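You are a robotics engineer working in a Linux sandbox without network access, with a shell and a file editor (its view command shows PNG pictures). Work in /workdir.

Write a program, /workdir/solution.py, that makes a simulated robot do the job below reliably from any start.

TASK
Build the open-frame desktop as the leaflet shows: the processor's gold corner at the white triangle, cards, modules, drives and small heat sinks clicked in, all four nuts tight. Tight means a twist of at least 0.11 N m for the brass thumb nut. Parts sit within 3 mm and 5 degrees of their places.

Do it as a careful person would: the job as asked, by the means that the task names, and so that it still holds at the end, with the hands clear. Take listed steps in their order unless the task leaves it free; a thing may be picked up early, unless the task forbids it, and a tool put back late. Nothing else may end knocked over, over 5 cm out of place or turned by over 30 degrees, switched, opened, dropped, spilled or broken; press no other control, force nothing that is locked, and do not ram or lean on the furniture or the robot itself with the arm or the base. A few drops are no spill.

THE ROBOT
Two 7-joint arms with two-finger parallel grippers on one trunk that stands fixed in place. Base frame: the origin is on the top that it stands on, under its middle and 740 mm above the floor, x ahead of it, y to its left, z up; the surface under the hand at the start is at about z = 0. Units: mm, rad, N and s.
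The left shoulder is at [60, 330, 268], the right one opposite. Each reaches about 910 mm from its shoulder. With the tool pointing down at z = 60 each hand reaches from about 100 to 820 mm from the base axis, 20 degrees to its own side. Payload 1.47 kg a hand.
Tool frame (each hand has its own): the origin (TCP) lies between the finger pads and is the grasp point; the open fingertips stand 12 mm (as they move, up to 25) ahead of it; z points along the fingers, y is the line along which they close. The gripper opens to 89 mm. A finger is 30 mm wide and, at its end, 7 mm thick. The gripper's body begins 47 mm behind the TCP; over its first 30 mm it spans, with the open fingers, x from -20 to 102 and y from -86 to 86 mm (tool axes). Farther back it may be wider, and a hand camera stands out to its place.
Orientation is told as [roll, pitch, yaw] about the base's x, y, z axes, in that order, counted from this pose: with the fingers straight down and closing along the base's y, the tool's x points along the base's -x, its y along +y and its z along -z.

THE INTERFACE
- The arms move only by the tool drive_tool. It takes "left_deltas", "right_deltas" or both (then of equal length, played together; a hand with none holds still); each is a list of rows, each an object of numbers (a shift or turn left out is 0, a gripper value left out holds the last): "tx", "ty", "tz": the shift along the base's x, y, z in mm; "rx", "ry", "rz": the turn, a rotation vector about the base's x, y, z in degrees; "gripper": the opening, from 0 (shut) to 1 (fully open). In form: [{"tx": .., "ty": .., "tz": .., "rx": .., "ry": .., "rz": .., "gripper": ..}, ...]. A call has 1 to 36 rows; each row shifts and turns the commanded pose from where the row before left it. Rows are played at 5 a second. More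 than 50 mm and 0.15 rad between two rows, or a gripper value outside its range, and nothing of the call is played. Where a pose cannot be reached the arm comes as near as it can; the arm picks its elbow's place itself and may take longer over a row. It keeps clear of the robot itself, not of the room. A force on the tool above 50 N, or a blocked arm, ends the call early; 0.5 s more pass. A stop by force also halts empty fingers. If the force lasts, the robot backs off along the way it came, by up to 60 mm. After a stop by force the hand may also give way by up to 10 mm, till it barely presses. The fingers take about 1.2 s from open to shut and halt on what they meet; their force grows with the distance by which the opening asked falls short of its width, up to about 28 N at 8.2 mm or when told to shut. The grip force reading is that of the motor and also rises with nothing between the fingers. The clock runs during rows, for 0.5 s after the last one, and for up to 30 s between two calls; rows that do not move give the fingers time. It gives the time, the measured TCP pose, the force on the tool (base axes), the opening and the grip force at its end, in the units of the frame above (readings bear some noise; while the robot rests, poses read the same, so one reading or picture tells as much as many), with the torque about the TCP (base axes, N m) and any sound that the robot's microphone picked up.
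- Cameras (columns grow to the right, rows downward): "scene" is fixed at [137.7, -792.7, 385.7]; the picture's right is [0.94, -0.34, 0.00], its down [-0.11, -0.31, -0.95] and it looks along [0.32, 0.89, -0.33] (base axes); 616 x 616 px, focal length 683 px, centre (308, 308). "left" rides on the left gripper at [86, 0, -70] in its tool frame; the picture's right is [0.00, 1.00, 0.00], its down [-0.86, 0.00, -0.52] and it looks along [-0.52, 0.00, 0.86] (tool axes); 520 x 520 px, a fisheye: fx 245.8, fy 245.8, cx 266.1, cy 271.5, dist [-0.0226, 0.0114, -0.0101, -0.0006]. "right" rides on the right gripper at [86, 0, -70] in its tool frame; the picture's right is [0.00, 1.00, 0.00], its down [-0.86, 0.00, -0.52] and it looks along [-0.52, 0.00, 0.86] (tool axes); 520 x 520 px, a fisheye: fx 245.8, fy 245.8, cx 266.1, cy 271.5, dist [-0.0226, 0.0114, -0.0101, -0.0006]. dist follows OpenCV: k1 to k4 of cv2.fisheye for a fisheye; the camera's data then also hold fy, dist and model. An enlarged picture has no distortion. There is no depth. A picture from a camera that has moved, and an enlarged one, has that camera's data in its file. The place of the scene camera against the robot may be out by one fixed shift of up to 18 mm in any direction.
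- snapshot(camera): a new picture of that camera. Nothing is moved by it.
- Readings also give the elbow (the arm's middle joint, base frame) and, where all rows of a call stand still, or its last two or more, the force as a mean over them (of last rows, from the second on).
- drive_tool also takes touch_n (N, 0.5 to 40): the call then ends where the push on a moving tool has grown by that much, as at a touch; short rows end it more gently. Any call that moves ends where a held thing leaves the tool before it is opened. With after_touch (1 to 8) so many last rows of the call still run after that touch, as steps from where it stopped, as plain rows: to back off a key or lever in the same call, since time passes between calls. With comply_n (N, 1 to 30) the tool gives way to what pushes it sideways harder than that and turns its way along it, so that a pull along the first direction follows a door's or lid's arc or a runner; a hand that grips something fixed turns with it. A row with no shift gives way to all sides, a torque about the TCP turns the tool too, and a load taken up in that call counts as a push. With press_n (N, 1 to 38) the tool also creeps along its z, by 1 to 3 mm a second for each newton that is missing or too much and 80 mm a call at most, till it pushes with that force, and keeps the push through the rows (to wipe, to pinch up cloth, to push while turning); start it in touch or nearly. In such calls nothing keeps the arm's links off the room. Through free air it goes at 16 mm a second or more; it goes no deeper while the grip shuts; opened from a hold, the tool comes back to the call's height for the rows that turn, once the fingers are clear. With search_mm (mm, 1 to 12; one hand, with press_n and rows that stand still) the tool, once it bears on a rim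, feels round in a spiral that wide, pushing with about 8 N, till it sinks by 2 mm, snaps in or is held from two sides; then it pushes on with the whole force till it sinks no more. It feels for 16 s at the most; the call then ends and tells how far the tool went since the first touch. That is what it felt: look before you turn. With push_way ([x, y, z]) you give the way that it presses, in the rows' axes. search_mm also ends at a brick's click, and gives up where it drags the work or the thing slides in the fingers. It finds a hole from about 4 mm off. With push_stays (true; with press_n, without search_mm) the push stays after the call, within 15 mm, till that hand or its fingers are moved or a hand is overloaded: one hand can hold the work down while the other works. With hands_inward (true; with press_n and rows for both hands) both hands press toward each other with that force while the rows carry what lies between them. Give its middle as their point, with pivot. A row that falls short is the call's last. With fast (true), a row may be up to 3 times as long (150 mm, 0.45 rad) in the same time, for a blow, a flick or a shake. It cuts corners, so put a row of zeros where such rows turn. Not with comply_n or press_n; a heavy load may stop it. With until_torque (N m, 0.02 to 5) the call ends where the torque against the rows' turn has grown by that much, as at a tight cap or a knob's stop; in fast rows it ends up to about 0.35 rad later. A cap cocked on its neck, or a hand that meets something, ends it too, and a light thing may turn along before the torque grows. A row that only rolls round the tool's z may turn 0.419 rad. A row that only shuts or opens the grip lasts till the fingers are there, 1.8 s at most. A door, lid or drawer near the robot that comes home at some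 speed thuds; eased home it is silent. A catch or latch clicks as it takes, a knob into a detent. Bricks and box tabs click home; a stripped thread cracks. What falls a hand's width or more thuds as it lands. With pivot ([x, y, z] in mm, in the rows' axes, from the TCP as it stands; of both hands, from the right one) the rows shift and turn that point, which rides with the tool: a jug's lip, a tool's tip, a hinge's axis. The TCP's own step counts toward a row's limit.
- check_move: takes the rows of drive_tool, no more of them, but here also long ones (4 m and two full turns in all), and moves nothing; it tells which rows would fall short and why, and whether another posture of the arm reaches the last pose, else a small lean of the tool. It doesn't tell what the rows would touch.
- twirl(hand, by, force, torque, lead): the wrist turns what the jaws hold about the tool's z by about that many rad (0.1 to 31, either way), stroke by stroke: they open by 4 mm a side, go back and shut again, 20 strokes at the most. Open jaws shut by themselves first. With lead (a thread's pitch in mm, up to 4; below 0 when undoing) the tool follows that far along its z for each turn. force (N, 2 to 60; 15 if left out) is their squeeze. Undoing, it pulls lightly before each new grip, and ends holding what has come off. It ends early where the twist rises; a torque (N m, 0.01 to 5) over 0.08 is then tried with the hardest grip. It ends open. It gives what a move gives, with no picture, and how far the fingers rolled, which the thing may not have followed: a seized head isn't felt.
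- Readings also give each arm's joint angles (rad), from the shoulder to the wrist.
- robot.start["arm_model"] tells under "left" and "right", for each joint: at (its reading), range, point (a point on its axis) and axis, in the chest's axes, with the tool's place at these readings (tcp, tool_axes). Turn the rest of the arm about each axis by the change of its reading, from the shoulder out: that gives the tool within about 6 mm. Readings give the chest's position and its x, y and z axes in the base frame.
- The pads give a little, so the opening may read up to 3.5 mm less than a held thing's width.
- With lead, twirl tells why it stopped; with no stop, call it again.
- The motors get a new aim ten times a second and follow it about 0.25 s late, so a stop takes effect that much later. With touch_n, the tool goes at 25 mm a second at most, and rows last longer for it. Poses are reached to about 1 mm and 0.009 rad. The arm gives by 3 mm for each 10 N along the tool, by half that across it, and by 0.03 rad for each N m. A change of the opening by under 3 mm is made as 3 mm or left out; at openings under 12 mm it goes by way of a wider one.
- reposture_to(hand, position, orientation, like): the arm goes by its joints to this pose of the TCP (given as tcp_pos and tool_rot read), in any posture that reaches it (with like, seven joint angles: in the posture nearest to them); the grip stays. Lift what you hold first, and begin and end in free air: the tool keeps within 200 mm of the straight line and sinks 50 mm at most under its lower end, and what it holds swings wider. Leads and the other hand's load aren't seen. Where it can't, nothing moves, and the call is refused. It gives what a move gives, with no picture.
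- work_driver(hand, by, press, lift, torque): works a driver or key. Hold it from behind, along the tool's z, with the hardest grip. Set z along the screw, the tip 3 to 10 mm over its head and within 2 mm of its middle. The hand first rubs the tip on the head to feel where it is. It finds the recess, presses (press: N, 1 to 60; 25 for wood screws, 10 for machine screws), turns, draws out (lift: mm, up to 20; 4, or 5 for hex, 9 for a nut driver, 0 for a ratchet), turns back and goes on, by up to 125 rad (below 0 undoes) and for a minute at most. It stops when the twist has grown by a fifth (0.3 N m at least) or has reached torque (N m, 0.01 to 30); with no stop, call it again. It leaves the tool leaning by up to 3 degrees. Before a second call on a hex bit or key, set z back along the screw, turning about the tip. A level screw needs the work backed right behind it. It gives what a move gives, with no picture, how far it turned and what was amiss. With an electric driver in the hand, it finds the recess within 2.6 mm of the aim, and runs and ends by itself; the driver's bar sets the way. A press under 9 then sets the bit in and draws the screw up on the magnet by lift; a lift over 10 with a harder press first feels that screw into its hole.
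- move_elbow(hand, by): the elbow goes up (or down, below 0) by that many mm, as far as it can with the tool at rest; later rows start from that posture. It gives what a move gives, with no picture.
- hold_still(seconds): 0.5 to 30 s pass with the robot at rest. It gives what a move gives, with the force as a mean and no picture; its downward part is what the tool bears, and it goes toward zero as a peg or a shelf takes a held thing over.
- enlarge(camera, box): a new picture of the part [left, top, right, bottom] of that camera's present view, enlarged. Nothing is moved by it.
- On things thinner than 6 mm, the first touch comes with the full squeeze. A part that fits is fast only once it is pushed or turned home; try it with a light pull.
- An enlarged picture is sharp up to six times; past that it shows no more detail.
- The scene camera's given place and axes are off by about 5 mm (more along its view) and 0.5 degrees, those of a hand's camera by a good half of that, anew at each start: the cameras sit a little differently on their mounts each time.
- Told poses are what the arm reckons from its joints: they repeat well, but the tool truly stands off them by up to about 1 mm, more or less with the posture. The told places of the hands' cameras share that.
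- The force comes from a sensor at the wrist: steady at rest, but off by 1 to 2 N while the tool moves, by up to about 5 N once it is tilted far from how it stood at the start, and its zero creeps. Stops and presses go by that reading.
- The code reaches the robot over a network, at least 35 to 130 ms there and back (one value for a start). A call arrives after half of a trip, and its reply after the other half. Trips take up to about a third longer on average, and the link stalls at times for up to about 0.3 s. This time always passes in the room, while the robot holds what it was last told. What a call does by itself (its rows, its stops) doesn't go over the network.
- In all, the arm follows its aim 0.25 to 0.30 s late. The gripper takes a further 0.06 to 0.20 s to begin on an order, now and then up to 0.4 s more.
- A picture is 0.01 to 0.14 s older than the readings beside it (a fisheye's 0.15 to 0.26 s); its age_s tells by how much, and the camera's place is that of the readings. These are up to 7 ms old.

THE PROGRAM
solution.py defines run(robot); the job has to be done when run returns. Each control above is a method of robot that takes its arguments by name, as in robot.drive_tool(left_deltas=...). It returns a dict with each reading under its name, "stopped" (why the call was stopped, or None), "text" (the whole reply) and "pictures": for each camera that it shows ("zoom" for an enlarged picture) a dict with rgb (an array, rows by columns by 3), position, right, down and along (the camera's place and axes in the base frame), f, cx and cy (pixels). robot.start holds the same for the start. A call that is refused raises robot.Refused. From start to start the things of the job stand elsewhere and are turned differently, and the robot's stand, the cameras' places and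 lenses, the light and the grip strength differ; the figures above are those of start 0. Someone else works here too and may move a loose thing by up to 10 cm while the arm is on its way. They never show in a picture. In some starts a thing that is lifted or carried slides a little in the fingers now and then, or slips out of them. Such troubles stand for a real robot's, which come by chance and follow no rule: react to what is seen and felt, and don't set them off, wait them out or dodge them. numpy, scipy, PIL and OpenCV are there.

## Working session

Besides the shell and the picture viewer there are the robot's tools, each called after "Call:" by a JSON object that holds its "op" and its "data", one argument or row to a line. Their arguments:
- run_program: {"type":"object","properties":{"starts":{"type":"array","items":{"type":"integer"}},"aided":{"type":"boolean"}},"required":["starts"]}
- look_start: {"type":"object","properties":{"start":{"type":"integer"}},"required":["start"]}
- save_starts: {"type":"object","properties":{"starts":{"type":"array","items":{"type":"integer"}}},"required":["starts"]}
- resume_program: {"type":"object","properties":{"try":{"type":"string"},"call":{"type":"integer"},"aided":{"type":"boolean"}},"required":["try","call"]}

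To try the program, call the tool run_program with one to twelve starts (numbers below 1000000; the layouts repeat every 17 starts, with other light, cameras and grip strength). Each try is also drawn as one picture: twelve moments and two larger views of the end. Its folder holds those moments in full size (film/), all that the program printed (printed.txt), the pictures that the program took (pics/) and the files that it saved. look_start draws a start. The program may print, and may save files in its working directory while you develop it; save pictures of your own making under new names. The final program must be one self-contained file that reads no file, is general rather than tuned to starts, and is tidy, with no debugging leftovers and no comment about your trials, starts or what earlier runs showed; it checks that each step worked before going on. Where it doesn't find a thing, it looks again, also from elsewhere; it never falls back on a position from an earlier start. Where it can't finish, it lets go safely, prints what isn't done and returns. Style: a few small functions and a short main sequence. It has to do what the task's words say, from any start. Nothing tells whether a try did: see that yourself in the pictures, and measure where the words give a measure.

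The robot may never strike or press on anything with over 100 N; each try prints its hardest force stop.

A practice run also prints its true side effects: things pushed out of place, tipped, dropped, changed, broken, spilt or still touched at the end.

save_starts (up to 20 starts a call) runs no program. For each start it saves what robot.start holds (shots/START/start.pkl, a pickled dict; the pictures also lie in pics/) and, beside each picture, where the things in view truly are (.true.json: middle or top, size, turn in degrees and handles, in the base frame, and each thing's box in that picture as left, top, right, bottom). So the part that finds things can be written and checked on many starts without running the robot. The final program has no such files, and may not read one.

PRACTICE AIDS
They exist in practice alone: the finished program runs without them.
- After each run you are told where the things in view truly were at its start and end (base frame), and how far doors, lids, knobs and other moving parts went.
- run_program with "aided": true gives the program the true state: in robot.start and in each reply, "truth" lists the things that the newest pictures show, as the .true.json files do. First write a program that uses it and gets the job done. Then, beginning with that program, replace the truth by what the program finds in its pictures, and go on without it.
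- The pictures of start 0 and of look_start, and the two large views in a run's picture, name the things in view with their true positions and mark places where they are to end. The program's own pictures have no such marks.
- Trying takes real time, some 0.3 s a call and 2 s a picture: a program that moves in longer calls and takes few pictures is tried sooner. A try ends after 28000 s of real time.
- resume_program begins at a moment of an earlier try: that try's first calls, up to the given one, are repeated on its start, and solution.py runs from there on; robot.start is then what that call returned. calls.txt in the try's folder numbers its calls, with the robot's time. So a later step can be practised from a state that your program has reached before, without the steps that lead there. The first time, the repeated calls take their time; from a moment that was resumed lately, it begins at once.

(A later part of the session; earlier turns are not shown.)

```bash
cd /workdir && cat src/d_arm.py src/e_robot.py
```

```text
# ---------------------------------------------------------------- the arms

OPEN = 89.0
TOOL_DOWN = pose(turn=np.pi * Y)
# The right arm's links when it stands straight up, from its foot: the joint that carries each, and its box.
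LINKS = [(0, (0, 0, 0, 0, -50, 270, 50)), (0, (-20, 20, -20, 20, -35, -30, 44)), (1, (-15, 15, -15, 85, 253, 283, 38)),
         (2, (-20, 20, 85, 95, 243, 392, 28)), (2, (-10, 10, -10, 85, 355, 390, 32)), (3, (0, 0, 0, 10, 400, 520, 44)),
         (3, (25, 70, -85, 45, 540, 578, 32)), (4, (-40, 45, -85, -80, 575, 665, 32)),
         (4, (-37, -13, -80, 12, 645, 665, 32)), (4, (-25, -25, 0, 0, 660, 770, 44)),
         (5, (-43, -7, -65, -50, 815, 922, 24)), (6, (-110, -13, -35, 33, 892, 915, 30)),
         (6, (-101, -101, 0, 0, 895, 985, 41)), (6, (-70, -70, 0, 0, 930, 940, 40))]
PALM = [(-5, 5, -33, 33, -100, -67, 20), (-7, 7, -22, 22, -125, -110, 30), (-58, -28, -18, 18, -131, -84),
        (0, 0, -20, 20, -165, -160, 38), (74, 102, -13, 13, -100, -62), (35, 80, -4, 4, -130, -90)]
TRUNK = [(0, 0, 0, 0, 0, 80, 48), (-110, 35, -15, 15, 110, 135, 15), (-70, -70, 0, 0, 100, 700, 30)]


def fingertip(gap):
    """How far the fingertips stand ahead of the TCP."""
    return np.sqrt(55 ** 2 - (gap / 2 - 9) ** 2) - 30


def finger_rows(gap):
    y, tip = gap / 2, fingertip(gap)
    rows = [(-15, 15, y, y + 7, tip - 40, tip), (-9, 9, y + 7, y + 14, tip - 45, tip - 11),
            (-15, 15, min(y + 3, 14), y + 18, -60, tip - 54), (-15, 15, y + 3, y + 18, tip - 54, tip - 40),
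            (-10, 10, y + 14, y + 33, tip - 72, tip - 50), (-8, 8, y + 25, y + 52 - gap / 9, -95, tip - 62)]
    return [(x0, x1, side * y0, side * y1, z0, z1) for x0, x1, y0, y1, z0, z1 in rows for side in (1, -1)]


def hand_boxes(gap, slack=0.0):
    """The room that the hand takes up as each finger opens by slack."""
    ends = np.array([finger_rows(gap), finger_rows(min(gap + 2 * slack, OPEN))]).reshape(2, -1, 3, 2)
    return Boxes.of(list(np.stack([ends.min((0, 3)), ends.max((0, 3))], -1).reshape(-1, 6)) + PALM)


def between_fingers(gap):
    return Boxes.of([(-15, 15, -gap / 2 - 1, gap / 2 + 1, fingertip(gap) - 40, fingertip(gap))])


@lru_cache(maxsize=8)
def hand_shape(gap):
    """The parts of the hand that its own camera sees."""
    return Shape([box("dark", *row) for row in finger_rows(gap)[:10] + [(-28, 28, -55, 55, -130, -45)]])


def downward(position, yaw):
    return pose(position, np.multiply.outer(yaw, Z)) @ TOOL_DOWN


class Kinematics:
    """One arm's joints and links, for stacks of joint angles."""

    def __init__(self, start, side):
        model = start["arm_model"][side]
        chest = pose_of_axes(start["chest position"], *start["chest axes"])
        self.limits = np.array(model["range"]).T
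        self.points, self.axes = placed(chest, np.array(model["point"])), turned(chest, unit(np.array(model["axis"])))
        self.zero, self.tcp = np.array(model["at"]), chest @ pose_of_axes(model["tcp"], *model["tool_axes"])
        self.foot = self.points[0] * [1, 1, 0]
        self.rolling = np.eye(7)[6] * (self.axes[6] @ self.tcp[:3, 2]).round()  # the joints' change as the tool rolls
        self.carriers = [joint for joint, _ in LINKS]
        self.links = Boxes.of(row for _, row in LINKS)
        self.links.poses[:, 1, 3] *= self.axes[0, 2].round()
        self.links = self.links.at(pose(self.foot))
        self.links.poses = inv(self.frames(np.zeros(7))[self.carriers]) @ self.links.poses

    def frames(self, joints):
        """How the foot and each of the seven links have moved."""
        moves = pose(turn=(joints - self.zero)[..., None] * self.axes)
        moves[..., :3, 3] = self.points - np.einsum("...nij,nj->...ni", moves[..., :3, :3], self.points)
        frames = [np.broadcast_to(np.eye(4), moves.shape[:-3] + (4, 4))]
        for joint in range(7):
            frames.append(frames[-1] @ moves[..., joint, :, :])
        return np.stack(frames, -3)

    def tool(self, joints):
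        return self.frames(joints)[..., 7, :, :] @ self.tcp

    def link_boxes(self, joints):
        return Boxes(self.frames(joints)[..., self.carriers, :, :] @ self.links.poses, self.links.half, self.links.radius)

    def solve(self, tools, joints, swivel=None, rounds=25):
        """Joint angles for the tool poses, from a first guess, and whether they reach them."""
        joints = np.array(np.broadcast_to(joints, tools.shape[:-2] + (7,)))
        weights = np.r_[np.full(3, 1 / 300), 1, 1, 1]
        for turn in range(rounds + 1):
            frames = self.frames(joints)
            tool = frames[..., 7, :, :] @ self.tcp
            error = step_between(tool, tools) * weights
            if turn == rounds:
                break
            axes = np.einsum("...nij,nj->...ni", frames[..., :7, :3, :3], self.axes)
            points = np.einsum("...nij,nj->...ni", frames[..., :7, :3, :3], self.points) + frames[..., :7, :3, 3]
            rates = np.concatenate([np.cross(axes, tool[..., None, :3, 3] - points), axes], -1) * weights
            inverse = rates @ inv(np.swapaxes(rates, -1, -2) @ rates + 2e-4 * np.eye(6))
            wish = np.zeros_like(joints)
            if swivel is not None and turn < rounds - 4:
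                wish[..., 2] = 0.7 * (swivel - joints[..., 2])
            step = wish + (inverse @ (error[..., None] - np.swapaxes(rates, -1, -2) @ wish[..., None]))[..., 0]
            joints = joints + step / np.maximum(1, np.abs(step[..., :6]).max(-1, keepdims=True) / 0.5)
            joints[..., :6] = np.clip(joints[..., :6], self.limits[0, :6] + 0.06, self.limits[1, :6] - 0.06)
        if swivel is not None:
            joints[..., 6] = (joints[..., 6] + np.pi) % (2 * np.pi) - np.pi
        inside = (np.abs(joints[..., 6]) < self.limits[1, 6] - 0.1) & (joints[..., 3] > 0.4)
        return joints, inside & (np.abs(error).max(-1) < 1e-3)

    def guess(self, tools, swivel, twist):
        """A first guess of the joint angles, with the elbow up."""
        wrist = backed(tools, 240)[..., :3, 3] - self.foot
        bearing = np.arctan2(wrist[..., 1], wrist[..., 0]) * self.axes[0, 2]
        joints = np.tile([0, 0, swivel, 1.9, twist, 1.2, 0], bearing.shape + (1,))
        joints[..., 0] = bearing - swivel
        joints[..., 6] = turn_of(inv(self.tool(joints)) @ tools)[..., 2] * self.rolling[6]
        return joints
POSTURES = [(0, 0), (0.6, 0), (-0.6, 0), (0, 1.5), (0, -1.5), (1.1, 0), (-1.1, 0)]  # elbow swivel, wrist twist
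PARKED = np.array([0, -0.8, 0, 1.7, 0, 1.65, 0])
NO_BOXES = Boxes.of([])


def strain(joints):
    """How awkward postures are."""
    return (np.abs(joints[..., 2]) + np.abs(joints[..., 4]) + np.abs(joints[..., 6]) / 2) / 4 + 0.15 / np.abs(joints[..., 5])


class Arm(Kinematics):
    """One arm: its readings, its hand camera and its moves."""

    def __init__(self, robot, side):
        super().__init__(robot.start, side)
        self.robot, self.side = robot, side
        self.other, self.held, self.held_gap, self.clicks = None, None, 0.0, 0
        self.read(robot.start)
        self.aim = self.place
        self.mount = np.eye(4)  # the camera's true pose in its told one
        self.tint = tint_of(robot.start["pictures"][side]["rgb"][:345])
        self.first_view = self.view_of(robot.start["pictures"][side])

    def read(self, reply):
        self.joints, self.gap = np.array(reply[self.side + "_joint angles"]), reply[self.side + "_finger_gap"]
        turn = Rotation.from_euler("xyz", reply[self.side + "_tool_rot"]).as_rotvec()
        self.place = pose(reply[self.side + "_tcp_pos"], turn) @ TOOL_DOWN
        self.force = np.array(reply[self.side + "_contact_force"])

    def call(self, control, **arguments):
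        try:
            reply = getattr(self.robot, control)(**arguments)
        except self.robot.Refused as refusal:
            raise Refusal(f"{control} was refused: {refusal}") from None
        self.read(reply)
        self.other.read(reply)
        self.clicks += "snap" in reply.get("heard", "")
        if reply["stopped"] or control == "twirl" or "press_n" in arguments:
            self.aim = self.place
        for arm in (self, self.other):
            if arm.held and arm.gap < arm.held_gap / 2:
                raise Trouble(f"the {arm.lose().name} slipped out of the fingers")
        return reply

    def lose(self):
        """Takes note that the held part now lies somewhere below the hand."""
        part, self.held = self.held, None
        part.put(raised(part.place, -part.outline()[:, 2].min()))
        part.strayed = True
        return part

    def hand(self):
        """The hand and what it holds, in the tool's axes."""
        return hand_boxes(self.gap) + (self.held.body.at(self.held.local) if self.held else NO_BOXES)

    def boxes(self, joints):
        return self.link_boxes(joints) + hand_boxes(self.gap).at(self.tool(joints))

    def room_for(self, joints, hand, scene):
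        """The clearance of the arm, and of a hand on it, from the scene and from the arm itself."""
        links, hand = self.link_boxes(joints), hand.at(self.tool(joints))
        upper, fore = links[:5], links[10:]
        return np.minimum.reduce([links[2:].clearance(scene) - 8, hand.clearance(scene),
                                  (hand + fore).clearance(upper) - 8, hand.clearance(links[5:10]) - 8])

    def postures(self, stops, hand, scene, margin):
        """For each of many ways, a posture at its first stop from which the tool gets to the others; and whether there is one."""
        joints, found = np.zeros((len(stops[0]), 7)), np.zeros(len(stops[0]), bool)
        for swivel, twist in POSTURES:
            left = np.flatnonzero(~found)
            for k, tools in enumerate(stops):
                if len(left) and k == 0:
                    bent, reached = self.solve(tools[left], self.guess(tools[left], swivel, twist), swivel)
                    joints[left] = bent
                elif len(left):
                    bent, reached = self.solve(tools[left], joints[left], rounds=8)
                if len(left):
                    left = left[reached][self.room_for(bent[reached], NO_BOXES if k else hand, scene) >= (0 if k else margin)]
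            found[left] = True
        return joints, found

    def route(self, goal, scene):
        """Postures by way of which the arm gets to the goal without touching anything."""
        hand, ends = self.hand(), np.array([self.joints, goal])
        margin = min(20, self.room_for(ends, hand, scene).min() - 1.5)

        def free(a, b):
            steps = np.linspace(a, b, 2 + int(np.abs(b - a).max() / 0.04))
            return self.room_for(steps, hand, scene).min() >= margin

        def detours(end, spread):
            shifts = np.array([(0, 0, 0), (0, 0, 50), (0, 0, 110), (0, 0, 190)] * 3, float)
            shifts[4:] += RNG.normal(0, spread, (8, 3))
            vias, reached = self.solve(pose(shifts) @ self.tool(end), end, rounds=10)
            return [end] + [via for via in vias[1:][reached[1:]] if free(end, via)]

        if free(*ends):
            return [goal]
        for spread in (40, 80, 120, 120):
            pairs = itertools.product(detours(ends[0], spread), detours(ends[1], spread))
            for a, b in sorted(pairs, key=lambda vias: np.abs(np.diff([ends[0], *vias, goal], axis=0)).sum())[1:50]:
                if free(a, b):
                    return [via for via in (a, b) if np.abs(via - ends).max(1).min() > 1e-6] + [goal]
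        raise Trouble(f"there is no free way for the {self.side} arm")

    def travel(self, goal, scene):
        if np.abs(goal - self.joints).max() > 0.04:
            for joints in self.route(goal, scene):
                self.swing(joints)

    def swing(self, goal, splits=3):
        """Goes straight by the joints: in stages, where the tool would stray far or the robot refuses the whole way."""
        tools = self.tool(np.linspace(self.joints, goal, 13))
        path, chord = tools[:, :3, 3], np.linspace(*tools[[0, -1], :3, 3], 13)
        reply = None
        if not splits or np.linalg.norm(path - chord, axis=1).max() < 120 and path[:, 2].min() > chord[:, 2].min() - 35:
            turn = Rotation.from_matrix((tools[-1] @ inv(TOOL_DOWN))[:3, :3]).as_euler("xyz")
            with contextlib.suppress(Refusal) if splits else contextlib.nullcontext():
                reply = self.call("reposture_to", hand=self.side, position=path[-1].tolist(), orientation=turn.tolist(), like=goal.tolist())
        if reply is None:
            self.swing((self.joints + goal) / 2, splits - 1)
            self.swing(goal, splits - 1)
        elif reply["stopped"]:
            raise Trouble(reply["stopped"])
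        else:
            self.aim = tools[-1]

    def drive(self, rows, **options):
        return self.call("drive_tool", **{self.side + "_deltas": rows}, **options)

    def slide(self, goal, speed=150, **options):
        """Takes the tool along a straight line. Tells whether it got there."""
        step = step_between(self.aim, goal)
        count = int(np.clip(np.ceil(max(np.linalg.norm(step[:3]) * 5 / speed, np.linalg.norm(step[3:]) / 0.12)), 1, 36))
        row = dict(zip(("tx", "ty", "tz", "rx", "ry", "rz"), (np.r_[step[:3], step[3:] / DEG] / count).tolist()))
        self.aim = goal
        return not self.drive([row] * count, **options)["stopped"]

    def lower(self, depth, speed=12):
        """Lowers the hand till it touches something. Tells whether it did."""
        return not self.slide(raised(self.aim, -depth), speed, touch_n=4)

    def press(self, force):
        """Pushes straight down in small steps, till something clicks, gives way or bears the force; then eases off."""
        clicks, start, idle = self.clicks, self.place, self.force
        for _ in range(18):
            push, drift = self.force - idle, step_between(start, self.place)[:3]
            if self.clicks > clicks or push[2] > force - 1.5 or drift[2] < -3:
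                break
            step = np.r_[np.clip(0.1 * push[:2] - 0.7 * drift[:2], -1, 1), -min(2 + push[2] / 4, 4, 0.4 * (force - push[2]))]
            self.slide(pose(step) @ self.aim)
        self.slide(self.place, speed=30)

    def feel_round(self, radius):
        self.drive([{"tz": 0}] * 5, press_n=10, push_way=[0, 0, -1], search_mm=radius)

    def rock(self, point, turn):
        """Pushes down while the tool turns about a point: to one side, to the other and back."""
        rows = [dict(zip(("rx", "ry", "rz"), (way * turn / DEG / 4).tolist())) for way in np.repeat((0, 1, -1, -1, 1), 4)]
        self.drive(rows, press_n=12, push_way=[0, 0, -1], pivot=(point - self.place[:3, 3]).tolist())

    def open_to(self, gap):
        self.drive([{"gripper": float(np.clip(gap / OPEN, 0, 1))}])

    def view_of(self, picture, points=None):
        return View(picture, self.mount, self.tint, [(hand_shape(round(self.gap)), self.place)], (self, self.joints, points))

    def look_at(self, points, widest=170):
        """An enlarged picture that holds the points."""
        self.call("hold_still", seconds=0.5)
        pixels = pixels_of(self.first_view.lens, placed(inv(self.place @ CAMERA_IN_TOOL @ self.mount), points)).clip(60, 460)
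        middle, half = (pixels.max(0) + pixels.min(0)) / 2, np.clip(np.ptp(pixels, axis=0).max() / 2, 42, widest)
        box = np.r_[middle - half, middle + half].clip(20, 500)
        return self.view_of(self.robot.enlarge(camera=self.side, box=box.tolist())["pictures"]["zoom"], points)

    def viewpoint(self, target, distance, scene, unlike=(), heading=None):
        """A posture from which the camera sees the target from above, if possible from a new side."""
        count = 160
        lean, bearing = 40 * DEG * RNG.random(count), 2 * np.pi * RNG.random(count)
        sights = pose(turn=lean[:, None] * np.c_[np.cos(bearing), np.sin(bearing), np.zeros(count)])
        yaw = 2 * np.pi * RNG.random(count) if heading is None else heading + RNG.normal(0, 0.2, count)
        cameras = pose(target) @ sights @ backed(downward(np.zeros(3), yaw), distance) @ pose(turn=np.pi / 2 * Z)
        tools = cameras @ pose(turn=-16 * DEG * X) @ inv(CAMERA_IN_TOOL)
        joints, found = self.postures([tools], self.hand(), scene, 20)
        ray = Boxes.of([(0, 0, 0, 0, 60, distance - 130, 12)]).at(cameras)
        found &= np.minimum(ray.clearance(scene), ray.clearance(self.link_boxes(joints)) - 15) > 0
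        cost = 2 * lean + 0.3 * np.abs(joints - self.joints).max(1) + np.abs(joints[:, 2]) / 2
        for view in unlike:
            cost += 4 * np.maximum(0, 0.55 - np.arccos(unit(target - view.camera[:3, 3]) @ cameras[:, :3, 2].T * 0.9999))
        if not found.any():
            raise Trouble(f"the {self.side} camera has no view of {np.round(target)}")
        return joints[np.argmin(np.where(found, cost, np.inf))]
```

```bash
cd /workdir && cat src/f_models.py src/g_parts.py
```

```text
# ---------------------------------------------------------------- the things of the job
# The frame's x points to the drive bays and its y to the ports. A part's origin is the middle of what goes into its seat.

#<FRAME
BOARD = 20
SOCKET = np.array([-3, 25])
STUDS = list(itertools.product((-25, 25), repeat=2))
# Colour, middle, size and height above the board.
SLOTS = {"memory 1": ("black", -66, 25, 7, 138.5, 7), "memory 2": ("black", 60, 25, 7, 138.5, 7),
         "graphics": ("blue", -118, 35, 7.1, 89.6, 10), "network": ("white", -162, 35, 7.1, 39.6, 10),
         "power": ("white", 56, -88, 15.6, 56.6, 10), "flash": ("black", -78, -88, 6.8, 25.5, 6.5),
         "coin": ("black", -142, -88, 8.7, 25.5, 10), "chipset": ("grey", -4, -88, 27.8, 27.8, 2.5),
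         "regulator": ("grey", -3, 80, 49.8, 9.8, 2.3)}
BAYS = {"orange": (131, -30), "teal": (131, 15), "purple": (131, 60)}
FRAME = ([box("white", -175, 175, -130, 130, 0, 10), block("green", -48, 0, 244, 244, BOARD - 1.6, BOARD),
          block("black", *SOCKET, 43, 43, BOARD, BOARD + 3.8), block("gold", *SOCKET, 32.1, 32.1, BOARD, BOARD + 4),
          box("black", 92, 170, -46, 76, 10, 12), box("steel", -168, -104, 103, 111, BOARD, BOARD + 11.5)]
         + [block(colour, x, y, x_size, y_size, BOARD, BOARD + top) for colour, x, y, x_size, y_size, top in SLOTS.values()]
         + [block("black", x, y, 76.5, 16, 12, 38.4) for x, y in BAYS.values()]
         + [box("steel", x0, x1, 104, 124, BOARD, BOARD + top) for x0, x1, top in
            ((-78, -61, 28), (-56, -40, 16), (-34, -4, 12), (2, 20, 30), (27, 42, 16))]
         + [block("black", x, y, size, size, BOARD, BOARD + 0.5) for x, y, size in
            ((-134, 60, 8), (-134, 30, 10), (-110, -85, 14), (-42, -65, 8), (-42, -105, 10))])
FRAME_BODY = bounds(FRAME) + Boxes.of([(x, x, y, y, BOARD, 78, 2.5) for x, y in SOCKET + STUDS]
                                      + [(-110, -90, -60, 95, BOARD, BOARD + 8), (-40, 40, -60, -30, BOARD, BOARD + 8)])
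#>
#<LEAFLET
LEAFLET = [prism("white", [(0, 0), (262, 150), (0, 150)], -212, 212, 1)]
LEAFLET_SLOPE = pose(turn=np.arctan2(150, 262) * Y)
LEAFLET_BODY = Boxes.of([(0, 80, -215, 215, -40, 302, 6)]).at(LEAFLET_SLOPE)
#>
#<PARTS_RACK
DRIVE_HOLDERS = {"orange": (132, 40, 8), "teal": (132, 85, 8), "purple": (132, -5, 8)}
MEMORY_HOLDERS = {"memory 2": (44, 0, 8), "memory 1": (0, 0, 8)}
PARTS_RACK = ([box("grey", -58, 179, -29, 109, 0, 8), block("grey", 0, 0, 22, 22, 8, 18), block("grey", 55, 70, 15.6, 56.6, 8, 18),
               block("grey", 10, 75, 13, 23, 8, 28), block("grey", -35, 74, 8.7, 25.5, 8, 18)]
              + [block("grey", x, y, 76.5, 16, 8, 30) for x, y, _ in DRIVE_HOLDERS.values()])
#>
#<CARD_RACK
CARD_RACK = ([box("grey", -119, 68, -83.5, 83.5, 0, 8), block("grey", -54.4, -10, 7, 89.6, 8, 17.5),
              block("grey", -101.4, -11.4, 7, 39.6, 8, 17.5), block("grey", -101, 53, 12, 11, 8, 18),
              block("grey", -101.4, -38, 8, 8, 8, 45)] + [block("grey", x, -63, 3, 8, 8, 45) for x in (-57, -37)]
             + [block("grey", x, 0, 7, 138.5, 8, 14) for x in (0, 44)]
             + [block("grey", x, y, 13, 8, 8, 35) for x in (0, 44) for y in (-62, 62)])
#>
#<PROCESSOR
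PROCESSOR = [block("green", 0, 0, P(37.5), P(37.5), 0, P(1.6)), block("grey", 0, 0, P(31.2), P(31.2), 1.6, 4.9),
             prism("gold", [(P(-14.4), P(-14.4)), (0, P(-14.4)), (P(-14.4), 0)], 4.9, 5)]
#>
#<CHIPSET_SINK
CHIPSET_SINK = ([block("black", 0, 0, 34, 34, 0, 2), block("brass", 0, 0, 34, 34, 2, 13.9)]
                + [block("gold", x, y, 3, 3, 13.9, 14) for x, y in itertools.product(np.linspace(-15.5, 15.5, 7), repeat=2)])
#>
#<REGULATOR_SINK
REGULATOR_SINK = ([block("black", 0, 0, 56, 16, 0, P(5.3))]
                  + [block("black", x, y, 3, 3, 5, 22) for x in np.linspace(-26.5, 26.5, 11) for y in (-6.5, 0, 6.5)])
#>
#<COOLER
PINS = [*itertools.product(np.linspace(-28.5, 28.5, 13), np.linspace(-17.5, 17.5, 8)),
        *itertools.product(np.linspace(-17.5, 17.5, 8), (-28.5, -23, 23, 28.5))]
COOLER = ([block("grey", 0, 0, 60, 60, 0, 5), block("steel", 0, 0, 60, 38, 5, 25.9), block("steel", 0, 0, 38, 60, 5, 25.9)]
          + [block("white", x, y, 2.9, 2.9, 25.9, 26) for x, y in PINS] + [rod("black", x, y, 2.3, 5, 5.1) for x, y in STUDS])
#>
#<FAN
FAN = ([block("dark", 0, 0, 60, 60, 0, 15), rod("steel", 0, 0, 28.5, 15, 15.05), rod("white", 0, 0, 12.3, 15, 15.1)]
       + [rod("black", x, y, 2.3, 15, 15.1) for x, y in STUDS])
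#>
#<NUT
NUT = [rod("ochre", 0, 0, P(4.5), 0, 3), rod("ochre", 0, 0, P(8.6), P(3), 11), rod("any", 0, 0, P(2.1), 11, 11.1)]
#>
#<MEMORY
MEMORY = [block("black", 0, 0, 1.4, 133, 0, 8), block("red", 0, 0, P(6.5), P(132), 8, P(36))]
#>
#<POWER
POWER = ([block("white", 0, 0, P(10), P(51), 0, P(12)), block("yellow", 0, 0, 1.6, P(51.8), 12, P(41.8))]
         + [block("dark", 0, y * 17, P(12.6), P(10.5), P(28.3), P(39.5)) for y in (-1, 0, 1)]
         + [rod("any", y * 17, P(20), P(3.8), -6.5, 6.5, 0) for y in (-1, 0, 1)])
#>
#<FLASH
FLASH = [block("black", 0, 0, 1.4, 20, 0, 8), block("blue", 0, 0, P(6.2), P(22.8), 8, P(44))]
#>
#<COIN
COIN = [rod("grey", 0, 10, 10, -1.6, 1.6, 0)]
#>
#<NETWORK
BRACKET = [box("steel", -2.7, 15.2, 82, 83, 10, 72), box("steel", -2.7, 15.2, 83, 92.5, 71.5, 72)]
NETWORK = BRACKET + [block("gold", 0, 0, 1.7, 32, 1.2, 5.4), block("green", 0, 0, 1.6, 33.8, 0, 10),
                     box("green", -0.8, 0.8, -30, 82, 10, 62), box("black", 0.8, 9.8, 0, 24, 24, 48),
                     box("grey", 0.8, 14, 60.5, 82, 18, 34), box("grey", 0.8, 14, 60.5, 82, 40, 56)]
GRAPHICS = BRACKET + [block("gold", 0, 0, 1.7, 82, 1.2, 5.4), block("black", 0, 0, 1.6, 83.8, 0, 10),
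                      box("black", -0.8, 0.8, -66, 82, 10, 62), box("dark", 0.8, 14.6, -62, 70, 12.3, 59.7),
                      box("grey", 0.8, 8, -62, 70, 59.7, 60), rod("steel", 2, 36, 22.3, 14.6, 14.7, 0),
                      rod("dark", 2, 36, 9.8, 14.6, 14.8, 0)]
#>
#<DRIVE
DRIVE_CAP = [(89.5, 34.3), (104.5, 34.3), (106, 32.9), (106, -32.9), (104.5, -34.3), (89.5, -34.3)]


def drive(colour):
    return [block("dark", 0, 0, 70, 9.6, 0, 91), block("white", 0, 0, 59, 9.8, 31, 67), block(colour, 0, 0, 59, 9.8, 67, 82),
            prism(colour, DRIVE_CAP, -5.8, 5.8, 1)]
#>
class Thing:
    """Something on the table. It may rest on, or be held by, a base that it moves with."""

    def __init__(self, name, solids, body=None):
        self.name, self.shape, self.body = name, Shape(solids), bounds(solids) if body is None else body
        self.base = self.local = self.first_place = None
        self.strayed = False  # it may have tumbled

    def put(self, place, base=None):
        self.base, self.local = base, place if base is None else inv(base.place) @ place

    @property
    def place(self):
        return self.local if self.base is None else self.base.place @ self.local

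    @property
    def sight(self):
        return self.shape, self.place

    @property
    def middle(self):
        return placed(self.place, self.shape.middle)

    def outline(self, margin=0.0):
        """The corners of a box round the thing."""
        return placed(self.place, np.array(list(itertools.product(*zip(self.shape.low - margin, self.shape.high + margin)))))


UPRIGHT = np.eye(4)
ON_EITHER_FACE = [pose(turn=side * np.pi / 2 * Y) for side in (1, -1)]
ON_A_FACE = ON_EITHER_FACE[:1]
ON_ITS_SIDE = [pose(turn=np.pi / 2 * X)]
TUMBLED = [UPRIGHT] + ON_EITHER_FACE + [pose(turn=quarters * np.pi / 2 * X) for quarters in (1, 2, 3)]
SLACK = 4.0  # how far each open finger stands off what it is to grip


@dataclass
class Grips:
    """Ways to hold a part: the tool's poses in the part's axes, the widths between the fingers, and how poor each is."""
    tools: np.ndarray
    widths: np.ndarray
    costs: np.ndarray

    def __getitem__(self, which):
        return Grips(self.tools[which], self.widths[which], self.costs[which])

    def clearance(self, place, scene, slack=SLACK, spare=0.0):
        gaps = np.zeros(len(self.widths))
        for width in np.unique(self.widths):
            same = self.widths == width
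            gaps[same] = hand_boxes(width + 2 * spare, slack).at(place @ self.tools[same]).clearance(scene, 5)
        return gaps


def grips_on(pinch, middle):
    """The tool's pose, the width and the cost of many grips on two opposite faces."""
    axis, low, high = pinch[0], np.array(pinch[1::2]), np.array(pinch[2::2])
    (closing, u, v), size, centre = np.roll(np.eye(3), -axis, 0), high - low, (low + high) / 2
    shares, overhang = np.linspace(-0.5, 0.5, 21), max(0, abs(centre - middle)[axis] - 40)
    face = (shares[:, None, None] * u + shares[:, None] * v).reshape(-1, 3) * size
    for angle, offset in itertools.product(np.arange(0, 360, 15) * DEG, np.arange(-7, 8) * (8 if size @ (u + v) > 45 else 4)):
        z = np.cos(angle) * u + np.sin(angle) * v
        x = np.cross(closing, z)
        under = face[np.abs(face @ x - offset) < 15]
        for depth in (3, 6, 8, 11, 15, 22, 30) if len(under) > 40 else ():
            tip = (under @ z).min() + depth
            touched = under[under @ z < tip]
            spread = np.sqrt(touched.var(0).sum()) + 0.1
            lever = np.linalg.norm(np.cross(centre + touched.mean(0) - middle, closing))
            cost = (8 + lever) / (6 * spread) + 2 / depth + abs(touched.mean(0) @ x - offset) / 15
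            if cost < 3.6:
                for side in (1, -1):
                    origin = centre + offset * x + (tip - fingertip(size[axis])) * z
                    yield pose_of_axes(origin, side * x, side * closing, z), size[axis], cost + overhang / 8


class Part(Thing):
    """A thing to be built in.

    seat is its place on the frame, where it fits in so many turns about the upright and goes in by depth.
    pinches are boxes whose opposite faces the fingers may grip: the axis across them, then x0, x1, y0, y1, z0, z1.
    It may be lying in those rests, or be at home: on that rack, at that place.
    """
    spins = np.eye(4)[None]  # the turns of a round part about its axis

    def __init__(self, name, solids, seat, turns, depth, pinches, lying=(), home=None, clicks=True):
        super().__init__(name, solids)
        self.seat, self.equals = pose(seat), (self.spins[:, None] @ turns_about(Z, turns)).reshape(-1, 4, 4)
        self.depth, self.pinches, self.lying, self.home, self.clicks = depth, pinches, list(lying), home, clicks
        self.stretch = 0.003 + 0.5 / self.shape.radius
        self.done, self.mishaps = False, collections.Counter()
        self.tried = []  # where it has been reached for in vain

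    def put(self, place, base=None):
        super().put(place, base)
        if base is None and self.home and self.is_near(self.holder, 4, 0.1):
            super().put(place, self.home[0])

    def is_near(self, place, shift, turn):
        """Tells whether the part is within a shift and a turn of a place."""
        step = step_between(place @ pose(self.shape.middle), self.place @ pose(self.shape.middle))
        return np.linalg.norm(step[:3]) < shift and np.linalg.norm(step[3:]) < turn

    def shun(self, arm, grip):
        """Makes a grip that did not work, those like it and the arm that tried it less welcome."""
        self.grips.costs += np.abs(self.grips.tools - grip.tools[0])[:, :3, :3].max((1, 2)) < 0.3
        self.mishaps[arm] += 1

    def hidden_by(self, arm):
        """Tells whether too little of the part shows between the fingers to measure it there."""
        return False

    @property
    def seats(self):
        return self.seat @ self.equals

    @property
    def entered(self):
        """The height above its seat under which the part is surely past the rim."""
        return max(1.5, self.depth / 3)

    @property
    def holder(self):
        return self.home[0].place @ pose(self.home[1])

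    @cached_property
    def rests(self):
        """The different ways up in which the part may come to lie."""
        rests = []
        for rest in TUMBLED:
            if all((turned(self.equals, rest[2, :3]) @ known[2, :3]).max() < 0.99 for known in rests):
                rests.append(rest)
        return rests

    @cached_property
    def lookalikes(self):
        """The turns about its middle after which the part fills the same room, but is not the same."""
        size, middle, turns = self.shape.high - self.shape.low, self.shape.middle, [np.eye(4)]
        for turn in pose(turn=Rotation.create_group("O").as_rotvec()):
            same = any(np.allclose(turn[:3, :3], (known @ equal)[:3, :3], atol=0.01) for known in turns for equal in self.equals)
            if np.allclose(np.abs(turned(turn, size)), size, atol=1) and not same:
                turns.append(turn)
        return [pose(middle) @ turn @ pose(-middle) for turn in turns[1:]]

    @cached_property
    def grips(self):
        found = []
        for pinch in self.pinches:
            grips = Grips(*map(np.array, zip(*grips_on(pinch, self.shape.skin[0].mean(0)))))
            grips = grips[grips.clearance(np.eye(4), self.body, spare=0.6) > 0.2]
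            is_round = self.spins[-1, pinch[0], pinch[0]] < 0.99
            found += [(spin @ grips.tools, grips.widths, grips.costs) for spin in self.spins[:6 if is_round else 1]]
        return Grips(*map(np.concatenate, zip(*found)))

    def marked(self, place, view):
        """The place, turned so that the part's mark lies on the one in the view."""
        return place


class Processor(Part):
    def marked(self, place, view):
        places = place @ turns_about(Z, 4)
        spots = view.pixels(placed(places, ring((-9.8, -9.8, 5), 1.8)))
        gold = likeness(view.colours(spots), GOLD).mean(1) * (placed(inv(place), view.camera[:3, 3])[2] > 20)
        return places[np.argmax(gold + [0.1, 0, 0, 0])]


class Nut(Part):
    entered, spins, width, pitch, stroke = 7.5, turns_about(Z, 12), 17.6, 0.7, 150 * DEG
    turned = 0.0  # how far it has gone onto its stud


class Coin(Part):
    """It clicks in only with its own top up, which no picture tells. In its holder it has rolled against the slot's end."""
    spins = pose(10 * Z) @ turns_about(X, 12) @ pose(-10 * Z)

    def put(self, place, base=None):
        shift = placed(inv(self.holder) @ place, self.shape.middle) - self.shape.middle
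        super().put(self.holder @ pose(shift) if base is None and np.linalg.norm(shift) < 4 else place, base)

    def hidden_by(self, arm):
        return arm.gap < 10

    @property
    def seats(self):
        return super().seats[:None if self.strayed else 2]

    @property
    def holder(self):
        return super().holder @ pose(10 * Z, 6 * DEG * X) @ pose(-10 * Z)


class Rack(Thing):
    """A rack, which is known by the coloured parts that stand in it."""

    def __init__(self, name, solids, stock):
        super().__init__(name, solids)
        stock = [solid for solids, holder in stock for solid in moved(solids, pose(holder))]
        self.stock, self.stocked = Shape(stock), Shape(solids + stock)


def slot(name, height=BOARD + 4):
    return (*SLOTS[name][1:3], height)


def across(axes, x, y, z0, z1):
    return [("xyz".index(axis), -x, x, -y, y, z0, z1) for axis in axes]


BRACKET_PINCHES = [(2, -2.7, 15.2, 76, 83, 10, 72), (1, -2.7, 15.2, 82, 83, 62, 72)]


def leaflet_steps(parts_rack, card_rack):
    """The parts, step by step as the leaflet has them."""
    return [
        [Processor("processor", PROCESSOR, (*SOCKET, BOARD + 5), 1, 4,
                   across("xy", 15.3, 15.3, 1.6, 4.9) + across("xy", 18.75, 18.75, 0, 1.6) + across("z", 15.3, 15.3, 0, 4.9),
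                   home=(parts_rack, (0, 0, 18)), clicks=False)],
        [Part("chipset heat sink", CHIPSET_SINK, slot("chipset", BOARD + 2), 4, 3, across("xyz", 17, 17, 0, 14)),
         Part("regulator heat sink", REGULATOR_SINK, slot("regulator", BOARD + 2), 2, 3, across("xyz", 28, 8, 0, 22), ON_ITS_SIDE)],
        [Part("processor cooler", COOLER, (*SOCKET, BOARD + 10), 2, 50, across("xyz", 30, 30, 0, 26), clicks=False)],
        [Part("cooler fan", FAN, (*SOCKET, BOARD + 36), 4, 24, across("xyz", 30, 30, 0, 15), clicks=False)],
        [Nut("thumb nut", NUT, (*(SOCKET + stud), BOARD + 51), 1, 9, across("x", 8.8, 8.8, 3, 11) + across("z", 7, 7, 0, 11),
             clicks=False) for stud in STUDS],
        [Part("memory stick", MEMORY, slot(name), 2, 3, [(0, -3.3, 3.3, -66, 66, 8, 36), (2, -0.7, 0.7, -66, 66, 0, 36)],
              ON_A_FACE, (card_rack, holder)) for name, holder in MEMORY_HOLDERS.items()],
        [Part("power module", POWER, slot("power"), 2, 6,
              [(0, -6.5, 6.5, -22, 22, 16, 39.5), (1, -0.8, 0.8, -26, 26, 12, 42), (1, -5, 5, -25.5, 25.5, 0, 12),
               (2, -5, 5, -26, 26, 0, 42)], ON_A_FACE, (parts_rack, (55, 70, 8))),
         Part("flash module", FLASH, slot("flash"), 2, 3.5, across("xy", 3.1, 11.4, 8, 44) + across("z", 3.1, 10, 0, 44), ON_A_FACE, (parts_rack, (10, 75, 8))),
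         Coin("coin cell", COIN, slot("coin"), 2, 6, across("x", 1.6, 7, 3, 17) + across("y", 1.6, 10, 7, 13),
              ON_A_FACE, (parts_rack, (-35, 74, 8)))],
        [Part("network card", NETWORK, slot("network"), 1, 6,
              [(0, -0.8, 0.8, -30, 60, 10, 62), (0, -0.8, 9.8, 0, 24, 24, 48), (1, 0.8, 9.8, 0, 24, 24, 48),
               (2, 0.8, 9.8, 0, 24, 24, 48), (2, -0.8, 0.8, 20, 80, 10, 62), (2, -0.8, 0.8, -15, 15, 0, 62),
               (1, -0.8, 0.8, -17, 17, 0, 10), (2, 0.8, 14, 60.5, 82, 18, 56), (1, 0.8, 14, 60.5, 83, 18, 56),
               *BRACKET_PINCHES], ON_EITHER_FACE, (card_rack, (-101.3, -11.2, 8))),
         Part("graphics card", GRAPHICS, slot("graphics"), 1, 6,
              [(0, -0.8, 14.6, -62, 70, 12, 60), (2, -0.8, 0.8, -40, 40, 0, 62), (2, 0.8, 14.6, -62, 70, 12.3, 60),
               (2, -0.8, 0.8, 44, 80, 10, 62), *BRACKET_PINCHES], ON_EITHER_FACE, (card_rack, (-54.3, -10, 8)))],
        [Part(colour + " disk drive", drive(colour), (*BAYS[colour], 18), 2, 20.5,
              [(1, -35, 35, -5.8, 5.8, 60, 106), (0, -34.8, 34.8, -5, 5, 20, 106)], ON_ITS_SIDE, (parts_rack, holder))
         for colour, holder in DRIVE_HOLDERS.items()]]
```

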